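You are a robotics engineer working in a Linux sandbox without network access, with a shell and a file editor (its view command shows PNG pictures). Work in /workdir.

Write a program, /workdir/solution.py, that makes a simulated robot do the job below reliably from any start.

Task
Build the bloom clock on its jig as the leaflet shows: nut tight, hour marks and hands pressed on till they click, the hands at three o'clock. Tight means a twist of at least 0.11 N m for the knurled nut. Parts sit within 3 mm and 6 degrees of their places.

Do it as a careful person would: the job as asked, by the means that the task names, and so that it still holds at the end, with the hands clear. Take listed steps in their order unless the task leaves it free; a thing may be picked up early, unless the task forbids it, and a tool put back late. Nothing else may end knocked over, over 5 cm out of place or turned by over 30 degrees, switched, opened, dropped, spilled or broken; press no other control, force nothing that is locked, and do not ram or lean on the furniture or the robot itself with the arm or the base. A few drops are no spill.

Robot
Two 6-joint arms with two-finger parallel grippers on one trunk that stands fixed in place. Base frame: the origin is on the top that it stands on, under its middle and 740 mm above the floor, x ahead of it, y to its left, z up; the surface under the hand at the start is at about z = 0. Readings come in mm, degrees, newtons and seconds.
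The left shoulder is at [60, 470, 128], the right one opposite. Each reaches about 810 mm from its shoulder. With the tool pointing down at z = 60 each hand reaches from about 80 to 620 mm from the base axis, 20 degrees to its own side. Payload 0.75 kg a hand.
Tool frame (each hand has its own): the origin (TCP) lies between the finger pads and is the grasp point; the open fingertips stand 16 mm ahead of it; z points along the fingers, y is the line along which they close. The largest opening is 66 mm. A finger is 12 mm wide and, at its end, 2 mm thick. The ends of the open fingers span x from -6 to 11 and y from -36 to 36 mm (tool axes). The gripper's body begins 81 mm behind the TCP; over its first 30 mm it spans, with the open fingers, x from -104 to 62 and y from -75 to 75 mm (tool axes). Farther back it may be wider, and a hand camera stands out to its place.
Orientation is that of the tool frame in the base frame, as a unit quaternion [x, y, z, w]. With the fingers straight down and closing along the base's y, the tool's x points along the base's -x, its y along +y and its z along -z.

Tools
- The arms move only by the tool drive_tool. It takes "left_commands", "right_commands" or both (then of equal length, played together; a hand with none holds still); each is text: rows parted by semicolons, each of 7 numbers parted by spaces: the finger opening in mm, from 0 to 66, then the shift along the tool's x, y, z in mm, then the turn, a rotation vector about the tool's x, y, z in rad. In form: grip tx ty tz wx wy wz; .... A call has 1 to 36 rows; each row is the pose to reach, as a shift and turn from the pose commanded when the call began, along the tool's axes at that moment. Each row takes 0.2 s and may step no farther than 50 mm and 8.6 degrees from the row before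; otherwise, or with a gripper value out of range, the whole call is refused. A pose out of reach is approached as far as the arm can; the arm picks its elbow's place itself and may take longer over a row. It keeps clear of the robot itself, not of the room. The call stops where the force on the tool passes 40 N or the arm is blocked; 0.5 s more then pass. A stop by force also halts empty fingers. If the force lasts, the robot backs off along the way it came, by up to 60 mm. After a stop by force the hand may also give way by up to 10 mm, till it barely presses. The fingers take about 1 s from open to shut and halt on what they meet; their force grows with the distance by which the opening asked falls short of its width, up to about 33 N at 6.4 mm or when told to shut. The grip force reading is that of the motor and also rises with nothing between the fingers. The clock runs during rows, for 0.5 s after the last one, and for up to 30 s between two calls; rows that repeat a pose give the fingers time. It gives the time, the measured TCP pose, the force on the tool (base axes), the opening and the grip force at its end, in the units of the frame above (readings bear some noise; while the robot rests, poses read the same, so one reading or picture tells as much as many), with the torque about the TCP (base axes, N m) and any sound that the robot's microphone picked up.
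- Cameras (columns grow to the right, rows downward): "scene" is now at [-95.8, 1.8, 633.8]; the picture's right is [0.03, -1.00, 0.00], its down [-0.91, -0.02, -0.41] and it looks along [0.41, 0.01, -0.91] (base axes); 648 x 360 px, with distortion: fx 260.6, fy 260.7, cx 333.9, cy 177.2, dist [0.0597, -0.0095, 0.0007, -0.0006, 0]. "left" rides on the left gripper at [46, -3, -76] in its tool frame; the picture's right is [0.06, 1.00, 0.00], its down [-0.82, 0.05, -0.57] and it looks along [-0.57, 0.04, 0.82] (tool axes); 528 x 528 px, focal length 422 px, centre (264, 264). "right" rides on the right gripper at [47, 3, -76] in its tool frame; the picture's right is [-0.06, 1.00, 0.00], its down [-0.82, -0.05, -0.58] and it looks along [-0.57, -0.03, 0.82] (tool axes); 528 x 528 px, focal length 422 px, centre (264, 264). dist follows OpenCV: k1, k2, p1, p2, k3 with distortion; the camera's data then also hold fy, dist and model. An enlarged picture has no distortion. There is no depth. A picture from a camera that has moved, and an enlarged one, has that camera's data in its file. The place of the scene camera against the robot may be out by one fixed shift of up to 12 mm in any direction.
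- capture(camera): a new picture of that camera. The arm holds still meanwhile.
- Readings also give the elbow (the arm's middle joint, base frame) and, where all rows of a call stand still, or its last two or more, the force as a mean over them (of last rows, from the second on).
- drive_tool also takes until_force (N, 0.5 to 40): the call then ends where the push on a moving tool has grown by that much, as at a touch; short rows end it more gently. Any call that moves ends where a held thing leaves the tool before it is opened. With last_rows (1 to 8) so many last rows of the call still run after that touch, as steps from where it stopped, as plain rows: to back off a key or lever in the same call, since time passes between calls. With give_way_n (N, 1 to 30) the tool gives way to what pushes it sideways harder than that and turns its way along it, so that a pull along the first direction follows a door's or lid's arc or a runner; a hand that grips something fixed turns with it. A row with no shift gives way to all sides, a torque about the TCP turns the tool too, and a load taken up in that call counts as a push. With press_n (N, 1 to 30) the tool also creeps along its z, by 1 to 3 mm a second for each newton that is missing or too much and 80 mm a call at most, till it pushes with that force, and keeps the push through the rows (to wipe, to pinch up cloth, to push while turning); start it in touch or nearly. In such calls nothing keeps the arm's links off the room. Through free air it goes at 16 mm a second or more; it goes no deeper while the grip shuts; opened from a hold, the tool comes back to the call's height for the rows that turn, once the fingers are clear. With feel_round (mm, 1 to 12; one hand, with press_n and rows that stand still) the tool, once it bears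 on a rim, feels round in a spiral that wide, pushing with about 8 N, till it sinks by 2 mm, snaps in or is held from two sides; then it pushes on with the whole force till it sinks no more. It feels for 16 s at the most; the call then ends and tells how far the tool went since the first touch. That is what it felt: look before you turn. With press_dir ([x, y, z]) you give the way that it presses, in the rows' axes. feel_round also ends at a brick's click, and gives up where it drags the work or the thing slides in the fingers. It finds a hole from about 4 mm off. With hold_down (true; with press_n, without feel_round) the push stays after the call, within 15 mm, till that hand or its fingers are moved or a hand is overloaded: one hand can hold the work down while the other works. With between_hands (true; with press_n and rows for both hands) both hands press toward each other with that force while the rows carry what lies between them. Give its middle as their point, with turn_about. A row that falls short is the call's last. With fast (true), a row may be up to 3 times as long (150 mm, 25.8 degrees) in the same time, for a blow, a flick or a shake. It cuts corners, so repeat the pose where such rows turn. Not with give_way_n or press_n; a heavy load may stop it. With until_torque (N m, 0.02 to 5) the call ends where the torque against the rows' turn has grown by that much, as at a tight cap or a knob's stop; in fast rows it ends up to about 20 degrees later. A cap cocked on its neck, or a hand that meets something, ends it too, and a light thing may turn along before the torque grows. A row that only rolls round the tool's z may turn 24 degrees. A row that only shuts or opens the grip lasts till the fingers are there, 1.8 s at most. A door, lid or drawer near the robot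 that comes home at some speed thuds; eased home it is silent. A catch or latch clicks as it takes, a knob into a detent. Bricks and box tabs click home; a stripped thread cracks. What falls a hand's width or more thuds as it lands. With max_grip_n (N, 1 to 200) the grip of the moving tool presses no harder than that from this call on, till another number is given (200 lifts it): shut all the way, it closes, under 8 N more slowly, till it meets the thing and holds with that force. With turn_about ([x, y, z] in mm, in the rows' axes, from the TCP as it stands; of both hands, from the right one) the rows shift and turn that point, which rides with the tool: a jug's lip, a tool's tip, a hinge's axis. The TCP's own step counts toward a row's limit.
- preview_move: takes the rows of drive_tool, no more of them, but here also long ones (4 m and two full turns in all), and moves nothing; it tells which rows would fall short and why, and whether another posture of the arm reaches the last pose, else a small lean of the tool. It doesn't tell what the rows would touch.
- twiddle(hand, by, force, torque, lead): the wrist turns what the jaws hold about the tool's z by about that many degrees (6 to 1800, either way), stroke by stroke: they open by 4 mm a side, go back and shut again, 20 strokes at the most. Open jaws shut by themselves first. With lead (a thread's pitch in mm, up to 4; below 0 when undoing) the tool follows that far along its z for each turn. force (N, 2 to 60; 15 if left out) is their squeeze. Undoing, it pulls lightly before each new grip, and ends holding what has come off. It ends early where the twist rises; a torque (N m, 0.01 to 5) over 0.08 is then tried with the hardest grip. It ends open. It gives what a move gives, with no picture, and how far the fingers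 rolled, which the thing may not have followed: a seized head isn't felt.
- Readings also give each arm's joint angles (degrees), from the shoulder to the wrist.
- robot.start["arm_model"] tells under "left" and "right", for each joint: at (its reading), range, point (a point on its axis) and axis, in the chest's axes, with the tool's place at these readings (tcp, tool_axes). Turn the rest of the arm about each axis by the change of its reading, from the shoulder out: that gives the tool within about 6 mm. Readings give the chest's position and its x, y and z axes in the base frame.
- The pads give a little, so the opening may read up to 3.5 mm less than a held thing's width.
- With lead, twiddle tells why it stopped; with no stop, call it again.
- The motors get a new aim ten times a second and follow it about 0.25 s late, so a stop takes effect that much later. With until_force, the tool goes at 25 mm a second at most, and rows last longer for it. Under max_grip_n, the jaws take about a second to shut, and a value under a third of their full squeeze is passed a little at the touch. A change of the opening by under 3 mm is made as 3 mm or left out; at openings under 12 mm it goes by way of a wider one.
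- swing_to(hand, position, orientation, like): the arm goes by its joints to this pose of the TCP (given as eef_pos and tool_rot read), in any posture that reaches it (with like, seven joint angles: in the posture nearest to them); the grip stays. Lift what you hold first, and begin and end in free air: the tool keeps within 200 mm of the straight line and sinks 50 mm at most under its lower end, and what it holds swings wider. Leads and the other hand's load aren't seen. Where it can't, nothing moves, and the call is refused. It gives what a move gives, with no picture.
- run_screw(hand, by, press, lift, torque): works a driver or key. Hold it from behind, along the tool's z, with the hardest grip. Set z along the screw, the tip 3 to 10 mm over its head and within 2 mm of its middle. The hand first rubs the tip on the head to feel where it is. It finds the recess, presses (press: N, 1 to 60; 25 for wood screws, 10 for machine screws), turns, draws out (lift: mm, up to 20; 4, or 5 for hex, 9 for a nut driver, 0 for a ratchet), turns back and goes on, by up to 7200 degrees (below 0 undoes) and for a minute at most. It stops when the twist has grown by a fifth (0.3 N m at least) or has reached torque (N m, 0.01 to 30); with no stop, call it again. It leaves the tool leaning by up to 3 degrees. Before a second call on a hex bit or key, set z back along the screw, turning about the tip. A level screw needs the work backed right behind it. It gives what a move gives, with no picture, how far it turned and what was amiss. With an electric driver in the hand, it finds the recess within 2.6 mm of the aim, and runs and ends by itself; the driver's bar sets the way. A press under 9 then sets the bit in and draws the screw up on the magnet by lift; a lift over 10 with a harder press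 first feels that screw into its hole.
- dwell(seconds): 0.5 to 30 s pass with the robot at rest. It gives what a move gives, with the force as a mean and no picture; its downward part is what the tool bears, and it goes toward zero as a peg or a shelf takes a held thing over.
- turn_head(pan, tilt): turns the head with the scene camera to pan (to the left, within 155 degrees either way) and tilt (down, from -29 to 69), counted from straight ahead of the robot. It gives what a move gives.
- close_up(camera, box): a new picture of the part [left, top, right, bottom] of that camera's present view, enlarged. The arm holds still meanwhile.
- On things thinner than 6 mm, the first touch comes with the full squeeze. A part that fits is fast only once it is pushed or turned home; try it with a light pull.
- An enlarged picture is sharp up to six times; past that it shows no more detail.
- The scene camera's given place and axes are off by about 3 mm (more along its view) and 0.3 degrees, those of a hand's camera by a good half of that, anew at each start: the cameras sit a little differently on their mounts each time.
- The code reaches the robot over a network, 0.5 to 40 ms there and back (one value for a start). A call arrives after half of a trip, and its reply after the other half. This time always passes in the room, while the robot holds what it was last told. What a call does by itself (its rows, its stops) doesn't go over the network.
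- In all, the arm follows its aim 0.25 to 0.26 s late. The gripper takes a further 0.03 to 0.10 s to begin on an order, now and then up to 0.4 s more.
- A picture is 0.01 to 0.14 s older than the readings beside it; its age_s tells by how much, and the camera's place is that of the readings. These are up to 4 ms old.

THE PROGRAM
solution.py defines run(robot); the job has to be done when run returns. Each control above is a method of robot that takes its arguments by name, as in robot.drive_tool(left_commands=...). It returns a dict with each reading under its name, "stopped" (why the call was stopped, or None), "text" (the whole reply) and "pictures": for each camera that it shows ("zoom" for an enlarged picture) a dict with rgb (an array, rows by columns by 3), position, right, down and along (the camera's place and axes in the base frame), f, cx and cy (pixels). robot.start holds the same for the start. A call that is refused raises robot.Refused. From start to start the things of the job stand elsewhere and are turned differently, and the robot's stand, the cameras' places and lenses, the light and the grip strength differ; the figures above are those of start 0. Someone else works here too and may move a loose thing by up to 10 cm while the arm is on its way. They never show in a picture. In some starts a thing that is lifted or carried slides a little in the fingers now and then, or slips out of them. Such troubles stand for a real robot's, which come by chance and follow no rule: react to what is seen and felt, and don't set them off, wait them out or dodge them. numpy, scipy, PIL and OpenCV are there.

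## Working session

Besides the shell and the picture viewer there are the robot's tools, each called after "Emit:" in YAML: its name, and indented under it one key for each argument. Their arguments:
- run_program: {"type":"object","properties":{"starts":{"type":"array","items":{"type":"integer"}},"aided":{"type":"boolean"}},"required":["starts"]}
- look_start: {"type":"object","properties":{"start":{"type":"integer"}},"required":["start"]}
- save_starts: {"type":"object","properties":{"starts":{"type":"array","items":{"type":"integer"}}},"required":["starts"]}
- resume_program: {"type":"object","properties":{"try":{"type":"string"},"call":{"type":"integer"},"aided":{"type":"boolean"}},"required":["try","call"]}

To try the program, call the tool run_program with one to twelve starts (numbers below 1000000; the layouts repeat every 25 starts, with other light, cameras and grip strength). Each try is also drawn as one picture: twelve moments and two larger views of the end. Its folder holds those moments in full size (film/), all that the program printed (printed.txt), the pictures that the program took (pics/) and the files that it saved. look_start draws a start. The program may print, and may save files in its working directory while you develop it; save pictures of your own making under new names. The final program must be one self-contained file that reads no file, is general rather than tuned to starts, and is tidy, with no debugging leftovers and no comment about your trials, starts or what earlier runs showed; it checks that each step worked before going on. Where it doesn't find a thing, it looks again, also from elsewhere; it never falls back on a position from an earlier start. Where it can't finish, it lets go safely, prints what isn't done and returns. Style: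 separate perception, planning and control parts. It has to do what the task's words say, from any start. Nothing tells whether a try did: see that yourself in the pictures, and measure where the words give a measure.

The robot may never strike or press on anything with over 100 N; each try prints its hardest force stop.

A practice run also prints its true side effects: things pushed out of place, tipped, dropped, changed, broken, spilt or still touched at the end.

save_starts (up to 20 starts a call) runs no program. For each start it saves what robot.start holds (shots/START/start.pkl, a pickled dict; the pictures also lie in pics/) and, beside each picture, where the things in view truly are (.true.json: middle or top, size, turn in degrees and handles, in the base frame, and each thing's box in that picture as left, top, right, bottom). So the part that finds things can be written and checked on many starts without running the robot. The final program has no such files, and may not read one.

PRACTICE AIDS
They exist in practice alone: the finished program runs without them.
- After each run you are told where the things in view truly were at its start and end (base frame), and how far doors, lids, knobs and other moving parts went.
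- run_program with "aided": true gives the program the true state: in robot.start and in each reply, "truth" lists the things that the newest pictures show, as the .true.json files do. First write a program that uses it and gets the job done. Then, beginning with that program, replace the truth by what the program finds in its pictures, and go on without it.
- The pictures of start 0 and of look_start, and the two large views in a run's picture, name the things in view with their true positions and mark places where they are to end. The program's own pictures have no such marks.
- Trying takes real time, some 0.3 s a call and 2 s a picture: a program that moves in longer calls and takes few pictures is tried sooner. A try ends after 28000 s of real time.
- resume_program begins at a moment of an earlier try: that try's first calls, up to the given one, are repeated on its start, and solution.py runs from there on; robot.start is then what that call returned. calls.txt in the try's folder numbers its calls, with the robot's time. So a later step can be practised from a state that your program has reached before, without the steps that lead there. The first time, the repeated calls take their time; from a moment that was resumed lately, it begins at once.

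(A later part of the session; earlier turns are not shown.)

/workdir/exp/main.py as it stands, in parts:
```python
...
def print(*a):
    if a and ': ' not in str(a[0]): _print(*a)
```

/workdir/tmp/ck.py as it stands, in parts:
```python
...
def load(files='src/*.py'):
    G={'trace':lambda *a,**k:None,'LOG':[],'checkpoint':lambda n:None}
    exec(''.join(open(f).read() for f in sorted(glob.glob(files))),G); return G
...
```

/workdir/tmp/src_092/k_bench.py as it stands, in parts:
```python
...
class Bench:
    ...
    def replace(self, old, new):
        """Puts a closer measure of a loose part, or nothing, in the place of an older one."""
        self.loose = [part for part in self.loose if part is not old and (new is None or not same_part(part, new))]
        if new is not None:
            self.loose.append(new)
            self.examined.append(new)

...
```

Emit:
run_program:
  starts: [201,179,207,185,187,190,168,194,172,198,174,166]
  aided: false

```text
start 201: the program ran to its end; ended at 1180 s after 996 calls; force stops 0; side effects: none; picture: runs/092_start201/film.png
truly, at the start (base frame, mm): clock movement middle [36.0, -197.0, 25.0], turned -160.0 degrees; rubber washer middle [353.0, -357.0, 23.0], turned -90.0 degrees; painted clock face middle [205.0, 142.0, 48.0], turned -56.0 degrees; knurled nut middle [173.0, -243.0, 5.0], turned 27.0 degrees; large hour mark middle [447.0, -119.0, 7.0], turned -62.0 degrees; small hour mark middle [262.0, -184.0, 7.0], turned -146.0 degrees; small hour mark middle [317.0, -247.0, 14.0], turned -90.0 degrees; large hour mark middle [445.0, -179.0, 7.0], turned -120.0 degrees; small hour mark middle [317.0, -283.0, 14.0], turned -90.0 degrees; small hour mark middle [317.0, -319.0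, 14.0], turned -90.0 degrees; large hour mark middle [460.0, -295.0, 7.0], turned 121.0 degrees; small hour mark middle [465.0, -82.0, 7.0], turned -26.0 degrees; small hour mark middle [455.0, -257.0, 7.0], turned 30.0 degrees; large hour mark middle [562.0, -337.0, 7.0], turned -180.0 degrees; small hour mark middle [353.0, -283.0, 14.0], turned -90.0 degrees; small hour mark middle [463.0, -350.0, 7.0], turned 152.0 degrees
truly, at the end (base frame, mm): painted clock face middle [308.0, -60.0, 62.0], turned -92.0 degrees; knurled nut middle [308.0, -61.0, 69.0], turned 25.0 degrees; large hour mark middle [311.0, 14.0, 67.0], turned -65.0 degrees; small hour mark middle [273.0, 5.0, 67.0], turned -179.0 degrees; small hour mark middle [371.0, -100.0, 67.0], turned -94.0 degrees; large hour mark middle [382.0, -63.0, 67.0], turned -93.0 degrees; small hour mark middle [243.0, -95.0, 67.0], turned -64.0 degrees; small hour mark middle [343.0, -126.0, 67.0], turned -66.0 degrees; large hour mark middle [234.0, -58.0, 67.0], turned 164.0 degrees; small hour mark middle [347.0, 2.0, 67.0], turned -14.0 degrees; small hour mark middle [373.0, -26.0, 67.0], turned 57.0 degrees; large hour mark middle [306.0, -134.0, 67.0], turned -18.0 degrees; small hour mark middle [269.0, -123.0, 67.0], turned -63.0 degrees; small hour mark middle [245.0, -21.0, 67.0], turned -142.0 degrees; hour hand middle [307.0, -81.0, 79.0], turned -91.0 degrees; minute hand middle [337.0, -61.0, 87.0], turned -90.0 degrees
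The clock is built.

start 179: the program ran to its end; ended at 1196 s after 959 calls; force stops 0; side effects: none; picture: runs/092_start179/film.png
truly, at the start (base frame, mm): clock movement middle [434.0, -3.0, 25.0], turned -58.0 degrees; rubber washer middle [392.0, -377.0, 23.0], turned -99.0 degrees; painted clock face middle [362.0, 171.0, 48.0], turned -94.0 degrees; knurled nut middle [188.0, -179.0, 5.0], turned -18.0 degrees; large hour mark middle [417.0, -175.0, 7.0], turned -107.0 degrees; small hour mark middle [233.0, -129.0, 7.0], turned -157.0 degrees; small hour mark middle [313.0, -171.0, 6.0], turned 9.0 degrees; large hour mark middle [444.0, -274.0, 14.0], turned -99.0 degrees; small hour mark middle [273.0, -236.0, 7.0], turned 1.0 degrees; small hour mark middle [362.0, -334.0, 14.0], turned -99.0 degrees; large hour mark middle [438.0, -309.0, 14.0], turned -99.0 degrees; small hour mark middle [186.0, -116.0, 7.0], turned 118.0 degrees; small hour mark middle [408.0, -268.0, 14.0], turned -99.0 degrees; large hour mark middle [433.0, -345.0, 14.0], turned -99.0 degrees; small hour mark middle [301.0, -294.0, 7.0], turned -27.0 degrees; small hour mark middle [185.0, -218.0, 7.0], turned 64.0 degrees
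truly, at the end (base frame, mm): clock movement middle [308.0, -61.0, 65.0], turned 0.0 degrees; painted clock face middle [308.0, -60.0, 62.0], turned -91.0 degrees; knurled nut middle [308.0, -61.0, 69.0], turned -45.0 degrees; large hour mark middle [309.0, 14.0, 67.0], turned -93.0 degrees; small hour mark middle [373.0, -24.0, 67.0], turned -144.0 degrees; small hour mark middle [346.0, 3.0, 67.0], turned -139.0 degrees; large hour mark middle [382.0, -61.0, 67.0], turned -69.0 degrees; small hour mark middle [244.0, -23.0, 67.0], turned 14.0 degrees; small hour mark middle [345.0, -125.0, 67.0], turned -71.0 degrees; large hour mark middle [234.0, -60.0, 67.0], turned -55.0 degrees; small hour mark middle [272.0, 4.0, 67.0], turned 161.0 degrees; small hour mark middle [271.0, -124.0, 67.0], turned -70.0 degrees; large hour mark middle [307.0, -134.0, 67.0], turned -69.0 degrees; small hour mark middle [244.0, -97.0, 67.0], turned -17.0 degrees; small hour mark middle [372.0, -98.0, 67.0], turned 66.0 degrees; hour hand middle [307.0, -81.0, 79.0], turned -91.0 degrees
The clock is built.

start 207: the program ran to its end; ended at 1309 s after 1040 calls; force stops 0; side effects: none; picture: runs/092_start207/film.png
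truly, at the start (base frame, mm): clock movement middle [488.0, -173.0, 25.0], turned -78.0 degrees; rubber washer middle [403.0, -407.0, 23.0], turned -90.0 degrees; painted clock face middle [346.0, 81.0, 48.0], turned -92.0 degrees; knurled nut middle [175.0, -279.0, 5.0], turned -37.0 degrees; large hour mark middle [506.0, -285.0, 7.0], turned -97.0 degrees; small hour mark middle [367.0, -261.0, 14.0], turned -90.0 degrees; large hour mark middle [272.0, -196.0, 7.0], turned 148.0 degrees; large hour mark middle [468.0, -320.0, 8.0], turned 40.0 degrees; small hour mark middle [336.0, -213.0, 7.0], turned 109.0 degrees; small hour mark middle [403.0, -297.0, 14.0], turned -90.0 degrees; large hour mark middle [495.0, -359.0, 7.0], turned -16.0 degrees; small hour mark middle [403.0, -369.0, 14.0], turned -90.0 degrees; hour hand middle [79.0, -330.0, 4.0], turned 116.0 degrees; minute hand middle [193.0, -504.0, 4.0], turned 155.0 degrees; oak frame strip middle [358.0, 465.0, 11.0], turned 0.0 degrees; oak frame strip middle [362.0, 413.0, 11.0], turned -179.0 degrees
truly, at the end (base frame, mm): painted clock face middle [359.0, -110.0, 62.0], turned -90.0 degrees; knurled nut middle [359.0, -110.0, 69.0], turned -56.0 degrees; large hour mark middle [359.0, -184.0, 67.0], turned -81.0 degrees; small hour mark middle [396.0, -174.0, 67.0], turned -74.0 degrees; small hour mark middle [395.0, -46.0, 67.0], turned -32.0 degrees; large hour mark middle [433.0, -109.0, 67.0], turned 165.0 degrees; small hour mark middle [321.0, -46.0, 67.0], turned -137.0 degrees; small hour mark middle [295.0, -147.0, 67.0], turned -36.0 degrees; large hour mark middle [358.0, -36.0, 67.0], turned 108.0 degrees; small hour mark middle [322.0, -174.0, 67.0], turned -101.0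 degrees; small hour mark middle [423.0, -146.0, 67.0], turned -75.0 degrees; large hour mark middle [285.0, -111.0, 67.0], turned 27.0 degrees; small hour mark middle [422.0, -72.0, 67.0], turned 120.0 degrees; small hour mark middle [294.0, -73.0, 67.0], turned -45.0 degrees; hour hand middle [359.0, -130.0, 79.0], turned -90.0 degrees; minute hand middle [388.0, -109.0, 87.0], turned -90.0 degrees
The clock is built.

start 185: the program ran to its end; ended at 1235 s after 989 calls; force stops 0; side effects: none; picture: runs/092_start185/film.png
truly, at the start (base frame, mm): clock movement middle [178.0, -248.0, 25.0], turned -34.0 degrees; rubber washer middle [403.0, -407.0, 23.0], turned -90.0 degrees; painted clock face middle [298.0, 102.0, 48.0], turned -93.0 degrees; knurled nut middle [264.0, -261.0, 5.0], turned -115.0 degrees; large hour mark middle [514.0, -82.0, 7.0], turned -7.0 degrees; small hour mark middle [312.0, -260.0, 7.0], turned 135.0 degrees; small hour mark middle [367.0, -297.0, 14.0], turned -90.0 degrees; large hour mark middle [524.0, -205.0, 7.0], turned -98.0 degrees; small hour mark middle [367.0, -333.0, 14.0], turned -90.0 degrees; small hour mark middle [367.0, -369.0, 14.0], turned -90.0 degrees; large hour mark middle [530.0, -284.0, 7.0], turned -140.0 degrees; small hour mark middle [485.0, -258.0, 7.0], turned -11.0 degrees; small hour mark middle [520.0, -161.0, 7.0], turned 117.0 degrees; large hour mark middle [439.0, -369.0, 14.0], turned -90.0 degrees; small hour mark middle [403.0, -333.0, 14.0], turned -90.0 degrees; small hour mark middle [300.0, -215.0, 7.0], turned 19.0 degrees
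truly, at the end (base frame, mm): painted clock face middle [359.0, -110.0, 62.0], turned -91.0 degrees; knurled nut middle [358.0, -110.0, 69.0], turned -114.0 degrees; large hour mark middle [360.0, -36.0, 67.0], turned 7.0 degrees; small hour mark middle [323.0, -45.0, 67.0], turned 149.0 degrees; small hour mark middle [294.0, -146.0, 67.0], turned -62.0 degrees; large hour mark middle [285.0, -109.0, 67.0], turned -68.0 degrees; small hour mark middle [321.0, -173.0, 67.0], turned -77.0 degrees; small hour mark middle [395.0, -175.0, 67.0], turned -61.0 degrees; large hour mark middle [433.0, -112.0, 67.0], turned -111.0 degrees; small hour mark middle [397.0, -47.0, 67.0], turned -132.0 degrees; small hour mark middle [424.0, -74.0, 67.0], turned 131.0 degrees; large hour mark middle [357.0, -184.0, 67.0], turned -60.0 degrees; small hour mark middle [296.0, -72.0, 67.0], turned -45.0 degrees; small hour mark middle [422.0, -148.0, 67.0], turned 4.0 degrees; hour hand middle [358.0, -130.0, 79.0], turned -90.0 degrees; minute hand middle [388.0, -110.0, 87.0], turned -91.0 degrees
The clock is built.

start 187: the program ran to its end; ended at 1166 s after 969 calls; force stops 0; side effects: none; picture: runs/092_start187/film.png
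truly, at the start (base frame, mm): clock movement middle [103.0, -259.0, 25.0], turned 46.0 degrees; rubber washer middle [399.0, -366.0, 23.0], turned -91.0 degrees; painted clock face middle [342.0, 206.0, 48.0], turned -110.0 degrees; knurled nut middle [268.0, -253.0, 5.0], turned 82.0 degrees; large hour mark middle [454.0, -110.0, 7.0], turned 42.0 degrees; small hour mark middle [316.0, -203.0, 7.0], turned 13.0 degrees; small hour mark middle [365.0, -255.0, 14.0], turned -91.0 degrees; large hour mark middle [443.0, -166.0, 7.0], turned -73.0 degrees; small hour mark middle [364.0, -291.0, 14.0], turned -91.0 degrees; small hour mark middle [363.0, -327.0, 14.0], turned -91.0 degrees; large hour mark middle [506.0, -234.0, 7.0], turned 28.0 degrees; small hour mark middle [402.0, -220.0, 14.0], turned -91.0 degrees; small hour mark middle [401.0, -256.0, 14.0], turned -91.0 degrees; large hour mark middle [538.0, -318.0, 7.0], turned -58.0 degrees; small hour mark middle [484.0, -327.0, 7.0], turned -56.0 degrees; small hour mark middle [399.0, -328.0, 14.0], turned -91.0 degrees
truly, at the end (base frame, mm): clock movement middle [358.0, -60.0, 65.0], turned 0.0 degrees; painted clock face middle [357.0, -60.0, 62.0], turned -91.0 degrees; knurled nut middle [358.0, -60.0, 69.0], turned 85.0 degrees; large hour mark middle [356.0, -134.0, 67.0], turned -61.0 degrees; small hour mark middle [422.0, -24.0, 67.0], turned -33.0 degrees; small hour mark middle [393.0, -124.0, 67.0], turned -78.0 degrees; large hour mark middle [431.0, -61.0, 67.0], turned -103.0 degrees; small hour mark middle [294.0, -22.0, 67.0], turned -19.0 degrees; small hour mark middle [421.0, -98.0, 67.0], turned -123.0 degrees; large hour mark middle [358.0, 14.0, 67.0], turned 87.0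 degrees; small hour mark middle [395.0, 4.0, 67.0], turned -18.0 degrees; small hour mark middle [293.0, -96.0, 67.0], turned -64.0 degrees; large hour mark middle [283.0, -59.0, 67.0], turned -15.0 degrees; small hour mark middle [321.0, 5.0, 67.0], turned -17.0 degrees; small hour mark middle [319.0, -124.0, 67.0], turned -64.0 degrees; hour hand middle [357.0, -80.0, 79.0], turned -91.0 degrees
The clock is built.

start 190: the program ran to its end; ended at 1871 s after 1531 calls; force stops 0; side effects: none; picture: runs/092_start190/film.png
truly, at the start (base frame, mm): clock movement middle [170.0, -348.0, 25.0], turned 155.0 degrees; rubber washer middle [353.0, -357.0, 23.0], turned -90.0 degrees; painted clock face middle [370.0, 182.0, 48.0], turned -119.0 degrees; knurled nut middle [223.0, -174.0, 5.0], turned -50.0 degrees; large hour mark middle [432.0, -138.0, 7.0], turned 24.0 degrees; small hour mark middle [285.0, -223.0, 6.0], turned 92.0 degrees; large hour mark middle [389.0, -247.0, 14.0], turned -90.0 degrees; large hour mark middle [389.0, -283.0, 14.0], turned -90.0 degrees; large hour mark middle [367.0, -422.0, 7.0], turned -111.0 degrees; small hour mark middle [444.0, -296.0, 7.0], turned 121.0 degrees; hour hand middle [233.0, -288.0, 4.0], turned 96.0 degrees; minute hand middle [225.0, -467.0, 4.0], turned 144.0 degrees; oak frame strip middle [312.0, 463.0, 11.0], turned -179.0 degrees; oak frame strip middle [308.0, 515.0, 11.0], turned 0.0 degrees; oak frame strip middle [308.0, 411.0, 11.0], turned -1.0 degrees; oak frame strip middle [312.0, 359.0, 11.0], turned 180.0 degrees
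truly, at the end (base frame, mm): painted clock face middle [308.0, -60.0, 62.0], turned -90.0 degrees; knurled nut middle [309.0, -60.0, 69.0], turned -69.0 degrees; large hour mark middle [308.0, 14.0, 67.0], turned 9.0 degrees; small hour mark middle [345.0, 4.0, 67.0], turned -103.0 degrees; small hour mark middle [244.0, -97.0, 67.0], turned 8.0 degrees; large hour mark middle [234.0, -60.0, 67.0], turned -59.0 degrees; small hour mark middle [244.0, -23.0, 67.0], turned -46.0 degrees; small hour mark middle [345.0, -124.0, 67.0], turned -76.0 degrees; large hour mark middle [308.0, -134.0, 67.0], turned -75.0 degrees; small hour mark middle [271.0, -124.0, 67.0], turned -75.0 degrees; small hour mark middle [271.0, 4.0, 67.0], turned -177.0 degrees; large hour mark middle [382.0, -60.0, 67.0], turned -19.0 degrees; small hour mark middle [372.0, -97.0, 67.0], turned -16.0 degrees; small hour mark middle [372.0, -23.0, 67.0], turned 43.0 degrees; hour hand middle [308.0, -80.0, 79.0], turned -90.0 degrees; minute hand middle [338.0, -60.0, 87.0], turned -90.0 degrees
nut: an arm was stopped: stopped in row 6 (right hand): the held thing left the tool; the commanded pose is now the measured one
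nut: no nut can be taken
nut: no nut can be taken
nut: no nut can be taken
nut: no nut can be taken
nut: no nut can be taken
nut: no nut can be taken
small mark 6: the small mark is no longer where it was
The clock is built.

start 168: the program ran to its end; ended at 1256 s after 986 calls; force stops 0; side effects: none; picture: runs/092_start168/film.png
truly, at the start (base frame, mm): clock movement middle [232.0, -170.0, 25.0], turned 135.0 degrees; rubber washer middle [403.0, -357.0, 23.0], turned -90.0 degrees; painted clock face middle [272.0, 141.0, 48.0], turned -95.0 degrees; knurled nut middle [121.0, -159.0, 5.0], turned 19.0 degrees; large hour mark middle [460.0, -139.0, 7.0], turned -33.0 degrees; small hour mark middle [332.0, -161.0, 7.0], turned 130.0 degrees; small hour mark middle [315.0, -218.0, 7.0], turned 24.0 degrees; large hour mark middle [502.0, -227.0, 7.0], turned 27.0 degrees; small hour mark middle [228.0, -240.0, 7.0], turned 66.0 degrees; small hour mark middle [258.0, -330.0, 7.0], turned 94.0 degrees; large hour mark middle [439.0, -283.0, 14.0], turned -90.0 degrees; small hour mark middle [411.0, -168.0, 7.0], turned 22.0 degrees; small hour mark middle [439.0, -249.0, 14.0], turned -30.0 degrees; large hour mark middle [573.0, -236.0, 7.0], turned -101.0 degrees; small hour mark middle [403.0, -283.0, 14.0], turned -90.0 degrees; small hour mark middle [403.0, -319.0, 14.0], turned -90.0 degrees
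truly, at the end (base frame, mm): painted clock face middle [358.0, -61.0, 62.0], turned -91.0 degrees; knurled nut middle [358.0, -61.0, 69.0], turned 78.0 degrees; large hour mark middle [357.0, -135.0, 67.0], turned 26.0 degrees; small hour mark middle [423.0, -25.0, 67.0], turned 114.0 degrees; small hour mark middle [422.0, -99.0, 67.0], turned 68.0 degrees; large hour mark middle [432.0, -62.0, 67.0], turned 10.0 degrees; small hour mark middle [295.0, -23.0, 67.0], turned 66.0 degrees; small hour mark middle [322.0, 4.0, 67.0], turned 48.0 degrees; large hour mark middle [284.0, -60.0, 67.0], turned -61.0 degrees; small hour mark middle [396.0, 3.0, 67.0], turned -11.0 degrees; small hour mark middle [320.0, -124.0, 67.0], turned -2.0 degrees; large hour mark middle [360.0, 13.0, 67.0], turned -131.0 degrees; small hour mark middle [394.0, -125.0, 67.0], turned -122.0 degrees; small hour mark middle [294.0, -97.0, 67.0], turned -61.0 degrees; hour hand middle [358.0, -81.0, 79.0], turned -91.0 degrees; minute hand middle [387.0, -61.0, 87.0], turned -90.0 degrees
nut: the nut is no longer where it was
The clock is built.

start 194: the program ran to its end; ended at 1132 s after 967 calls; force stops 0; side effects: none; picture: runs/092_start194/film.png
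truly, at the start (base frame, mm): clock movement middle [148.0, -87.0, 25.0], turned -32.0 degrees; rubber washer middle [353.0, -357.0, 23.0], turned -90.0 degrees; painted clock face middle [224.0, 201.0, 48.0], turned -112.0 degrees; knurled nut middle [169.0, -217.0, 5.0], turned -167.0 degrees; large hour mark middle [389.0, -211.0, 14.0], turned -90.0 degrees; small hour mark middle [317.0, -211.0, 14.0], turned -90.0 degrees; large hour mark middle [389.0, -247.0, 14.0], turned -90.0 degrees; small hour mark middle [317.0, -283.0, 14.0], turned -90.0 degrees; small hour mark middle [222.0, -219.0, 7.0], turned 60.0 degrees; large hour mark middle [389.0, -283.0, 14.0], turned -90.0 degrees; small hour mark middle [321.0, -162.0, 7.0], turned -162.0 degrees; large hour mark middle [441.0, -313.0, 7.0], turned -24.0 degrees; small hour mark middle [197.0, -306.0, 7.0], turned -89.0 degrees; small hour mark middle [260.0, -344.0, 6.0], turned -63.0 degrees; hour hand middle [297.0, -416.0, 4.0], turned -138.0 degrees; minute hand middle [206.0, -383.0, 4.0], turned 140.0 degrees
truly, at the end (base frame, mm): painted clock face middle [308.0, -61.0, 62.0], turned -91.0 degrees; knurled nut middle [307.0, -61.0, 69.0], turned -177.0 degrees; large hour mark middle [309.0, 13.0, 67.0], turned -62.0 degrees; small hour mark middle [270.0, -124.0, 67.0], turned -78.0 degrees; small hour mark middle [346.0, 2.0, 67.0], turned -67.0 degrees; large hour mark middle [234.0, -60.0, 67.0], turned -61.0 degrees; small hour mark middle [244.0, -23.0, 67.0], turned -48.0 degrees; small hour mark middle [243.0, -97.0, 67.0], turned 58.0 degrees; large hour mark middle [306.0, -135.0, 67.0], turned -76.0 degrees; small hour mark middle [272.0, 4.0, 67.0], turned -3.0 degrees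; small hour mark middle [372.0, -25.0, 67.0], turned 168.0 degrees; large hour mark middle [382.0, -62.0, 67.0], turned -10.0 degrees; small hour mark middle [371.0, -99.0, 67.0], turned -90.0 degrees; small hour mark middle [344.0, -126.0, 67.0], turned 69.0 degrees; hour hand middle [307.0, -81.0, 79.0], turned -91.0 degrees; minute hand middle [337.0, -61.0, 87.0], turned -91.0 degrees
The clock is built.

start 172: the program ran to its end; ended at 1212 s after 1058 calls; force stops 0; side effects: none; picture: runs/092_start172/film.png
truly, at the start (base frame, mm): clock movement middle [127.0, -196.0, 25.0], turned -140.0 degrees; rubber washer middle [335.0, -376.0, 23.0], turned -90.0 degrees; painted clock face middle [390.0, 169.0, 48.0], turned -97.0 degrees; knurled nut middle [206.0, -165.0, 5.0], turned 142.0 degrees; large hour mark middle [416.0, -174.0, 7.0], turned -36.0 degrees; small hour mark middle [298.0, -230.0, 14.0], turned -90.0 degrees; small hour mark middle [298.0, -266.0, 14.0], turned -90.0 degrees; large hour mark middle [496.0, -122.0, 7.0], turned -117.0 degrees; small hour mark middle [298.0, -302.0, 14.0], turned -90.0 degrees; small hour mark middle [299.0, -338.0, 14.0], turned -90.0 degrees; large hour mark middle [370.0, -302.0, 14.0], turned -90.0 degrees; large hour mark middle [547.0, -312.0, 7.0], turned -14.0 degrees; small hour mark middle [471.0, -251.0, 7.0], turned -72.0 degrees; hour hand middle [98.0, -296.0, 4.0], turned -144.0 degrees; minute hand middle [359.0, -420.0, 4.0], turned -90.0 degrees; oak frame strip middle [312.0, 463.0, 11.0], turned -179.0 degrees
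truly, at the end (base frame, mm): painted clock face middle [309.0, -59.0, 62.0], turned -90.0 degrees; knurled nut middle [309.0, -59.0, 69.0], turned 135.0 degrees; large hour mark middle [235.0, -59.0, 67.0], turned -4.0 degrees; small hour mark middle [373.0, -96.0, 67.0], turned -91.0 degrees; small hour mark middle [245.0, -96.0, 67.0], turned -78.0 degrees; large hour mark middle [309.0, 15.0, 67.0], turned -102.0 degrees; small hour mark middle [245.0, -22.0, 67.0], turned -45.0 degrees; small hour mark middle [272.0, -123.0, 67.0], turned -60.0 degrees; large hour mark middle [309.0, -133.0, 67.0], turned -60.0 degrees; small hour mark middle [346.0, 5.0, 67.0], turned 113.0 degrees; small hour mark middle [346.0, -123.0, 67.0], turned -143.0 degrees; large hour mark middle [383.0, -59.0, 67.0], turned -28.0 degrees; small hour mark middle [272.0, 5.0, 67.0], turned -49.0 degrees; small hour mark middle [373.0, -22.0, 67.0], turned -42.0 degrees; hour hand middle [308.0, -79.0, 79.0], turned -91.0 degrees; minute hand middle [338.0, -59.0, 87.0], turned -90.0 degrees
The clock is built.

start 198: the program ran to its end; ended at 1354 s after 1070 calls; force stops 0; side effects: none; picture: runs/092_start198/film.png
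truly, at the start (base frame, mm): clock movement middle [162.0, -142.0, 25.0], turned 5.0 degrees; rubber washer middle [408.0, -421.0, 23.0], turned -95.0 degrees; painted clock face middle [307.0, 114.0, 48.0], turned -99.0 degrees; knurled nut middle [279.0, -262.0, 5.0], turned 157.0 degrees; large hour mark middle [444.0, -215.0, 7.0], turned 172.0 degrees; large hour mark middle [453.0, -314.0, 14.0], turned -95.0 degrees; small hour mark middle [154.0, -302.0, 7.0], turned 71.0 degrees; large hour mark middle [450.0, -350.0, 14.0], turned -95.0 degrees; small hour mark middle [230.0, -125.0, 7.0], turned 33.0 degrees; small hour mark middle [237.0, -245.0, 7.0], turned -93.0 degrees; large hour mark middle [447.0, -386.0, 14.0], turned -95.0 degrees; small hour mark middle [222.0, -206.0, 7.0], turned 17.0 degrees; small hour mark middle [411.0, -383.0, 14.0], turned -95.0 degrees; hour hand middle [138.0, -360.0, 4.0], turned -25.0 degrees; minute hand middle [184.0, -494.0, 4.0], turned -35.0 degrees; oak frame strip middle [358.0, 465.0, 11.0], turned 0.0 degrees
truly, at the end (base frame, mm): painted clock face middle [357.0, -111.0, 62.0], turned -91.0 degrees; knurled nut middle [357.0, -111.0, 69.0], turned 153.0 degrees; large hour mark middle [358.0, -37.0, 67.0], turned 141.0 degrees; small hour mark middle [395.0, -47.0, 67.0], turned -153.0 degrees; small hour mark middle [293.0, -147.0, 67.0], turned -105.0 degrees; large hour mark middle [356.0, -185.0, 67.0], turned -80.0 degrees; small hour mark middle [422.0, -75.0, 67.0], turned 162.0 degrees; small hour mark middle [393.0, -176.0, 67.0], turned 56.0 degrees; large hour mark middle [283.0, -110.0, 67.0], turned -80.0 degrees; small hour mark middle [321.0, -47.0, 67.0], turned 74.0 degrees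; small hour mark middle [421.0, -149.0, 67.0], turned -97.0 degrees; large hour mark middle [431.0, -112.0, 67.0], turned -35.0 degrees; small hour mark middle [319.0, -175.0, 67.0], turned 3.0 degrees; small hour mark middle [293.0, -73.0, 67.0], turned -49.0 degrees; hour hand middle [357.0, -131.0, 79.0], turned -91.0 degrees; minute hand middle [387.0, -111.0, 87.0], turned -91.0 degrees
small mark 2: the small mark is not between the fingers
The clock is built.

start 174: the program ran to its end; ended at 1270 s after 1055 calls; force stops 0; side effects: none; picture: runs/092_start174/film.png
truly, at the start (base frame, mm): clock movement middle [256.0, -379.0, 25.0], turned 157.0 degrees; rubber washer middle [403.0, -407.0, 23.0], turned -90.0 degrees; painted clock face middle [425.0, 76.0, 48.0], turned -109.0 degrees; knurled nut middle [251.0, -262.0, 5.0], turned -180.0 degrees; large hour mark middle [496.0, -266.0, 7.0], turned -151.0 degrees; small hour mark middle [263.0, -190.0, 7.0], turned -93.0 degrees; small hour mark middle [216.0, -162.0, 7.0], turned -103.0 degrees; large hour mark middle [502.0, -210.0, 7.0], turned -11.0 degrees; small hour mark middle [367.0, -333.0, 14.0], turned -90.0 degrees; small hour mark middle [367.0, -369.0, 14.0], turned -90.0 degrees; large hour mark middle [540.0, -224.0, 7.0], turned -171.0 degrees; large hour mark middle [439.0, -369.0, 14.0], turned -90.0 degrees; small hour mark middle [403.0, -333.0, 14.0], turned -90.0 degrees; small hour mark middle [211.0, -313.0, 7.0], turned -98.0 degrees; hour hand middle [74.0, -306.0, 4.0], turned -176.0 degrees; minute hand middle [288.0, -466.0, 4.0], turned 138.0 degrees
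truly, at the end (base frame, mm): painted clock face middle [359.0, -110.0, 62.0], turned -90.0 degrees; knurled nut middle [358.0, -110.0, 69.0], turned 167.0 degrees; large hour mark middle [358.0, -36.0, 67.0], turned 108.0 degrees; small hour mark middle [294.0, -147.0, 67.0], turned -80.0 degrees; small hour mark middle [396.0, -174.0, 67.0], turned -119.0 degrees; large hour mark middle [285.0, -110.0, 67.0], turned 21.0 degrees; small hour mark middle [423.0, -73.0, 67.0], turned -121.0 degrees; small hour mark middle [321.0, -46.0, 67.0], turned -46.0 degrees; large hour mark middle [433.0, -110.0, 67.0], turned -156.0 degrees; small hour mark middle [322.0, -174.0, 67.0], turned 176.0 degrees; small hour mark middle [294.0, -73.0, 67.0], turned 35.0 degrees; large hour mark middle [359.0, -184.0, 67.0], turned -60.0 degrees; small hour mark middle [423.0, -147.0, 67.0], turned -61.0 degrees; small hour mark middle [395.0, -46.0, 67.0], turned -23.0 degrees; hour hand middle [358.0, -130.0, 79.0], turned -90.0 degrees; minute hand middle [387.0, -110.0, 87.0], turned -90.0 degrees
washer: an arm was stopped: stopped in row 18 (right hand): the held thing left the tool; the commanded pose is now the measured one
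The clock is built.

start 166: the program ran to its end; ended at 1390 s after 1105 calls; force stops 0; side effects: none; picture: runs/092_start166/film.png
truly, at the start (base frame, mm): clock movement middle [470.0, -237.0, 25.0], turned -165.0 degrees; rubber washer middle [357.0, -359.0, 23.0], turned -91.0 degrees; painted clock face middle [278.0, 109.0, 48.0], turned -62.0 degrees; knurled nut middle [112.0, -159.0, 5.0], turned -77.0 degrees; large hour mark middle [402.0, -185.0, 8.0], turned 176.0 degrees; small hour mark middle [350.0, -158.0, 7.0], turned 154.0 degrees; small hour mark middle [323.0, -248.0, 14.0], turned -91.0 degrees; large hour mark middle [395.0, -250.0, 14.0], turned -91.0 degrees; small hour mark middle [221.0, -149.0, 7.0], turned -107.0 degrees; small hour mark middle [214.0, -209.0, 7.0], turned 90.0 degrees; large hour mark middle [394.0, -286.0, 14.0], turned -91.0 degrees; small hour mark middle [360.0, -213.0, 14.0], turned -91.0 degrees; small hour mark middle [290.0, -276.0, 6.0], turned -91.0 degrees; large hour mark middle [394.0, -322.0, 14.0], turned -91.0 degrees; small hour mark middle [358.0, -285.0, 14.0], turned -91.0 degrees; small hour mark middle [264.0, -263.0, 7.0], turned -100.0 degrees
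truly, at the end (base frame, mm): painted clock face middle [308.0, -61.0, 62.0], turned -90.0 degrees; knurled nut middle [308.0, -61.0, 69.0], turned -101.0 degrees; large hour mark middle [308.0, 13.0, 67.0], turned 107.0 degrees; small hour mark middle [345.0, 3.0, 67.0], turned 114.0 degrees; small hour mark middle [243.0, -98.0, 67.0], turned -81.0 degrees; large hour mark middle [307.0, -135.0, 67.0], turned -76.0 degrees; small hour mark middle [371.0, -98.0, 67.0], turned -108.0 degrees; small hour mark middle [271.0, 3.0, 67.0], turned 78.0 degrees; large hour mark middle [234.0, -61.0, 67.0], turned -61.0 degrees; small hour mark middle [270.0, -125.0, 67.0], turned -83.0 degrees; small hour mark middle [372.0, -24.0, 67.0], turned 33.0 degrees; large hour mark middle [382.0, -61.0, 67.0], turned -17.0 degrees; small hour mark middle [244.0, -24.0, 67.0], turned -48.0 degrees; small hour mark middle [344.0, -125.0, 67.0], turned -60.0 degrees; hour hand middle [308.0, -81.0, 79.0], turned -90.0 degrees; minute hand middle [337.0, -61.0, 87.0], turned -91.0 degrees
small mark 5: the small mark is no longer where it was
The clock is built.
```

```bash
cd /workdir; ls runs/092_start179 runs/092_start179/film; ls runs/092_start179/pics | wc -l; ls runs/092_start179/pics | tail -6; cat runs/092_start179/pics/$(ls runs/092_start179/pics | grep json | tail -1); sed -n '/def side_views/,/^$/p' src/*.py; sed -n '/^def looks_askew/,/^def /p' src/g_close.py
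```

```text
runs/092_start179:
calls.txt
film
film.png
pics
printed.txt
solution.py

runs/092_start179/film:
00_0s.png
01_51s.png
02_106s.png
03_158s.png
04_267s.png
05_372s.png
06_569s.png
07_673s.png
08_772s.png
09_890s.png
10_1053s.png
11_1196s.png
958
986_zoom.json
986_zoom.png
987_zoom.json
987_zoom.png
995_zoom.json
995_zoom.png
{"position": [312.2, -92.1, 178.3], "right": [-0.972, -0.224, -0.0704], "down": [-0.2265, 0.8146, 0.534], "along": [-0.0623, 0.535, -0.8425], "f": 586.4, "cx": 366.8, "cy": 366.8, "age_s": 0.029}    def side_views(self, point):
        """Pictures of a point under the face, each from another place."""
        for tool in filter(self.arm.reaches, plan_side_looks(self.bench.solids(), self.arm.base, self.bench.jig)):
            if self.come_to(tool, WIDE_OPEN):
                yield self.close_view(point, 55)

def looks_askew(view, seat):
    """Whether the movement, seen from the side under the face, is askew; None if that is not plain.

    If it is, its black corners stand out on both sides over the nest's wood.
    """
    facing = seat @ pose(rotation=rot_z(90 * round(heading(apply(inverse(seat), view.eye)) / 90)))
    frame, share, _ = search_outline(view, nest_side, facing, 4, 0.5)

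    def red_at(*point):
        patch = apply(frame, point + np.array(list(product([0], *[np.linspace(-1.5, 1.5, 9)] * 2))))
        return np.median(view.sample(view.channel(1, 0, 0), view.project(patch)[None]))

    case, wood = red_at(CASE_HALF, 0, 11), red_at(NEST_OUTER, 0, -5)
    left, right = (red_at(0, side * 35, 12.5) < (case + wood) / 2 for side in (-1, 1))
    trace("side", view, None, seat=seat, share=share, v=[case, wood, red_at(0, -35, 12.5), red_at(0, 35, 12.5)])
    return bool(left) if left == right and share > 0.65 and wood > 1.3 * case else None


def kinds_like(kind):
```

```bash
cd /workdir; cat > tmp/verify.py <<'EOF'
import sys,glob,json,re,numpy as np
from PIL import Image,ImageDraw
dirs=sorted(glob.glob(sys.argv[1])); S=250
side=Image.new('RGB',(6*S,2*S)); top=Image.new('RGB',(6*S,2*S))
for n,d in enumerate(dirs[:12]):
    js=sorted(glob.glob(d+'/pics/*_zoom.json'),key=lambda p:int(re.findall(r'(\d+)_zoom',p)[0]))
    C=[(p,json.load(open(p))) for p in js]
    low=[p for p,c in C if c['along'][2]>-0.3 and c['position'][2]<150]
    sc=[p for p,c in C if c['position'][2]>550]
    print(d,len(low),[p.split('/')[-1] for p in low],sc[-1].split('/')[-1])
    for im,ps in((side,low),(top,sc)):
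        if ps:
            t=Image.open(ps[-1].replace('.json','.png')).convert('RGB').resize((S,S),Image.LANCZOS); ImageDraw.Draw(t).text((3,3),d.split('start')[1],fill=(255,0,0)); im.paste(t,(n%6*S,n//6*S))
side.save('tmp/v_side.png'); top.save('tmp/v_top.png')
EOF
python3 tmp/verify.py 'runs/092_*'
```

```text
runs/092_start166 7 ['417_zoom.json', '908_zoom.json', '909_zoom.json', '943_zoom.json', '957_zoom.json', '1033_zoom.json', '1034_zoom.json'] 1147_zoom.json
runs/092_start168 1 ['428_zoom.json'] 1030_zoom.json
runs/092_start172 1 ['415_zoom.json'] 1105_zoom.json
runs/092_start174 5 ['501_zoom.json', '503_zoom.json', '506_zoom.json', '687_zoom.json', '688_zoom.json'] 1096_zoom.json
runs/092_start179 3 ['425_zoom.json', '818_zoom.json', '819_zoom.json'] 1000_zoom.json
runs/092_start185 7 ['391_zoom.json', '393_zoom.json', '397_zoom.json', '882_zoom.json', '891_zoom.json', '927_zoom.json', '928_zoom.json'] 1035_zoom.json
runs/092_start187 1 ['398_zoom.json'] 1008_zoom.json
runs/092_start190 8 ['752_zoom.json', '753_zoom.json', '760_zoom.json', '873_zoom.json', '1241_zoom.json', '1242_zoom.json', '1461_zoom.json', '1462_zoom.json'] 1578_zoom.json
runs/092_start194 5 ['400_zoom.json', '686_zoom.json', '687_zoom.json', '689_zoom.json', '690_zoom.json'] 1009_zoom.json
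runs/092_start198 7 ['388_zoom.json', '390_zoom.json', '393_zoom.json', '862_zoom.json', '870_zoom.json', '910_zoom.json', '911_zoom.json'] 1114_zoom.json
runs/092_start201 1 ['407_zoom.json'] 1037_zoom.json
runs/092_start207 3 ['441_zoom.json', '443_zoom.json', '445_zoom.json'] 1086_zoom.json
```

View /workdir/tmp/v_side.png

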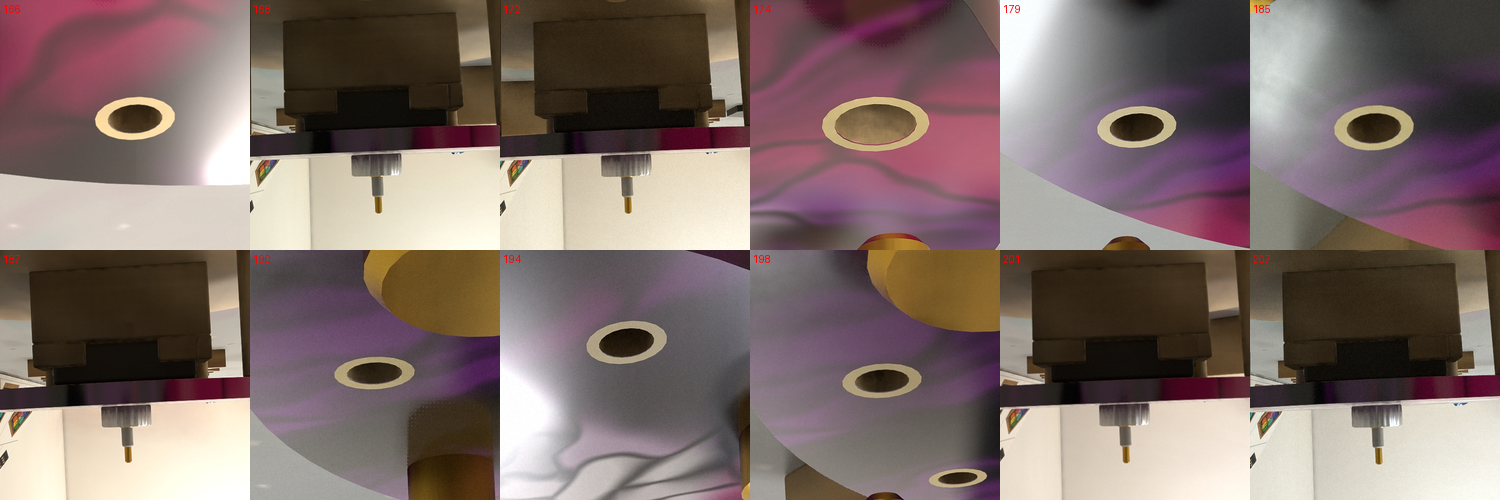

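View /workdir/tmp/v_top.png

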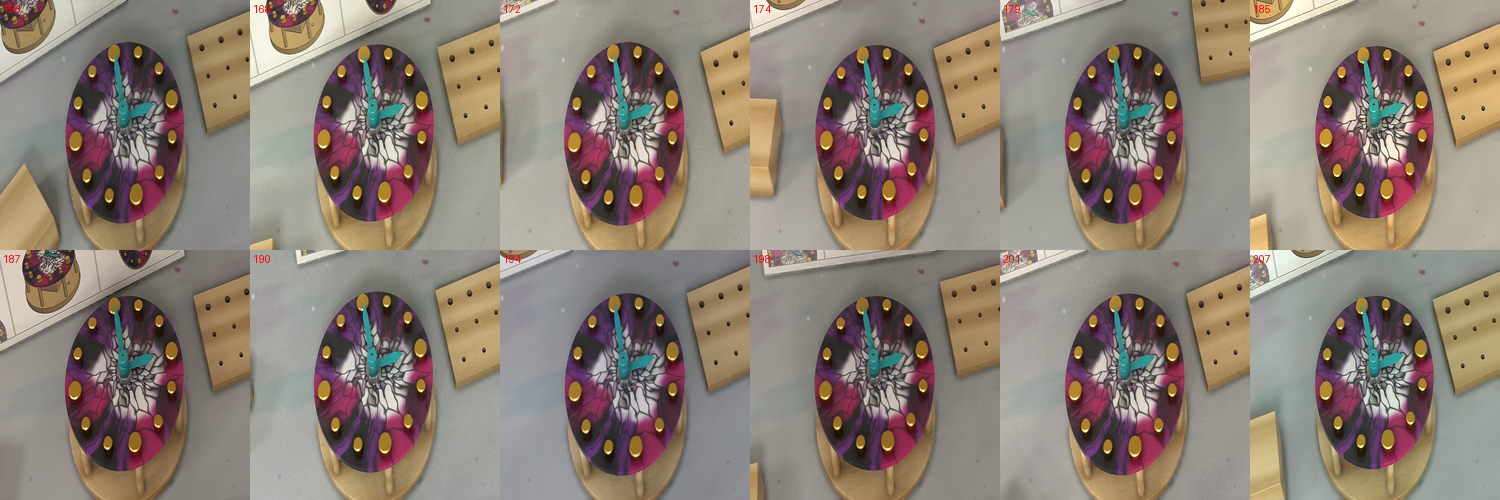

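```bash
cd /workdir; sed -i "s/c\['along'\]\[2\]>-0.3 and c\['position'\]\[2\]<150/c['along'][2]>-0.15 and c['position'][2]<80/; s/Image.LANCZOS); /Image.LANCZOS); t=t.rotate(180).point(lambda v:int(255*(v\/255)**0.5)) if im is side else t; /" tmp/verify.py; python3 tmp/verify.py 'runs/092_*'
```

```text
runs/092_start166 3 ['417_zoom.json', '943_zoom.json', '957_zoom.json'] 1147_zoom.json
runs/092_start168 0 [] 1030_zoom.json
runs/092_start172 0 [] 1105_zoom.json
runs/092_start174 3 ['501_zoom.json', '503_zoom.json', '506_zoom.json'] 1096_zoom.json
runs/092_start179 0 [] 1000_zoom.json
runs/092_start185 5 ['391_zoom.json', '393_zoom.json', '397_zoom.json', '882_zoom.json', '891_zoom.json'] 1035_zoom.json
runs/092_start187 1 ['398_zoom.json'] 1008_zoom.json
runs/092_start190 1 ['873_zoom.json'] 1578_zoom.json
runs/092_start194 1 ['400_zoom.json'] 1009_zoom.json
runs/092_start198 4 ['390_zoom.json', '393_zoom.json', '862_zoom.json', '870_zoom.json'] 1114_zoom.json
runs/092_start201 1 ['407_zoom.json'] 1037_zoom.json
runs/092_start207 2 ['443_zoom.json', '445_zoom.json'] 1086_zoom.json
```

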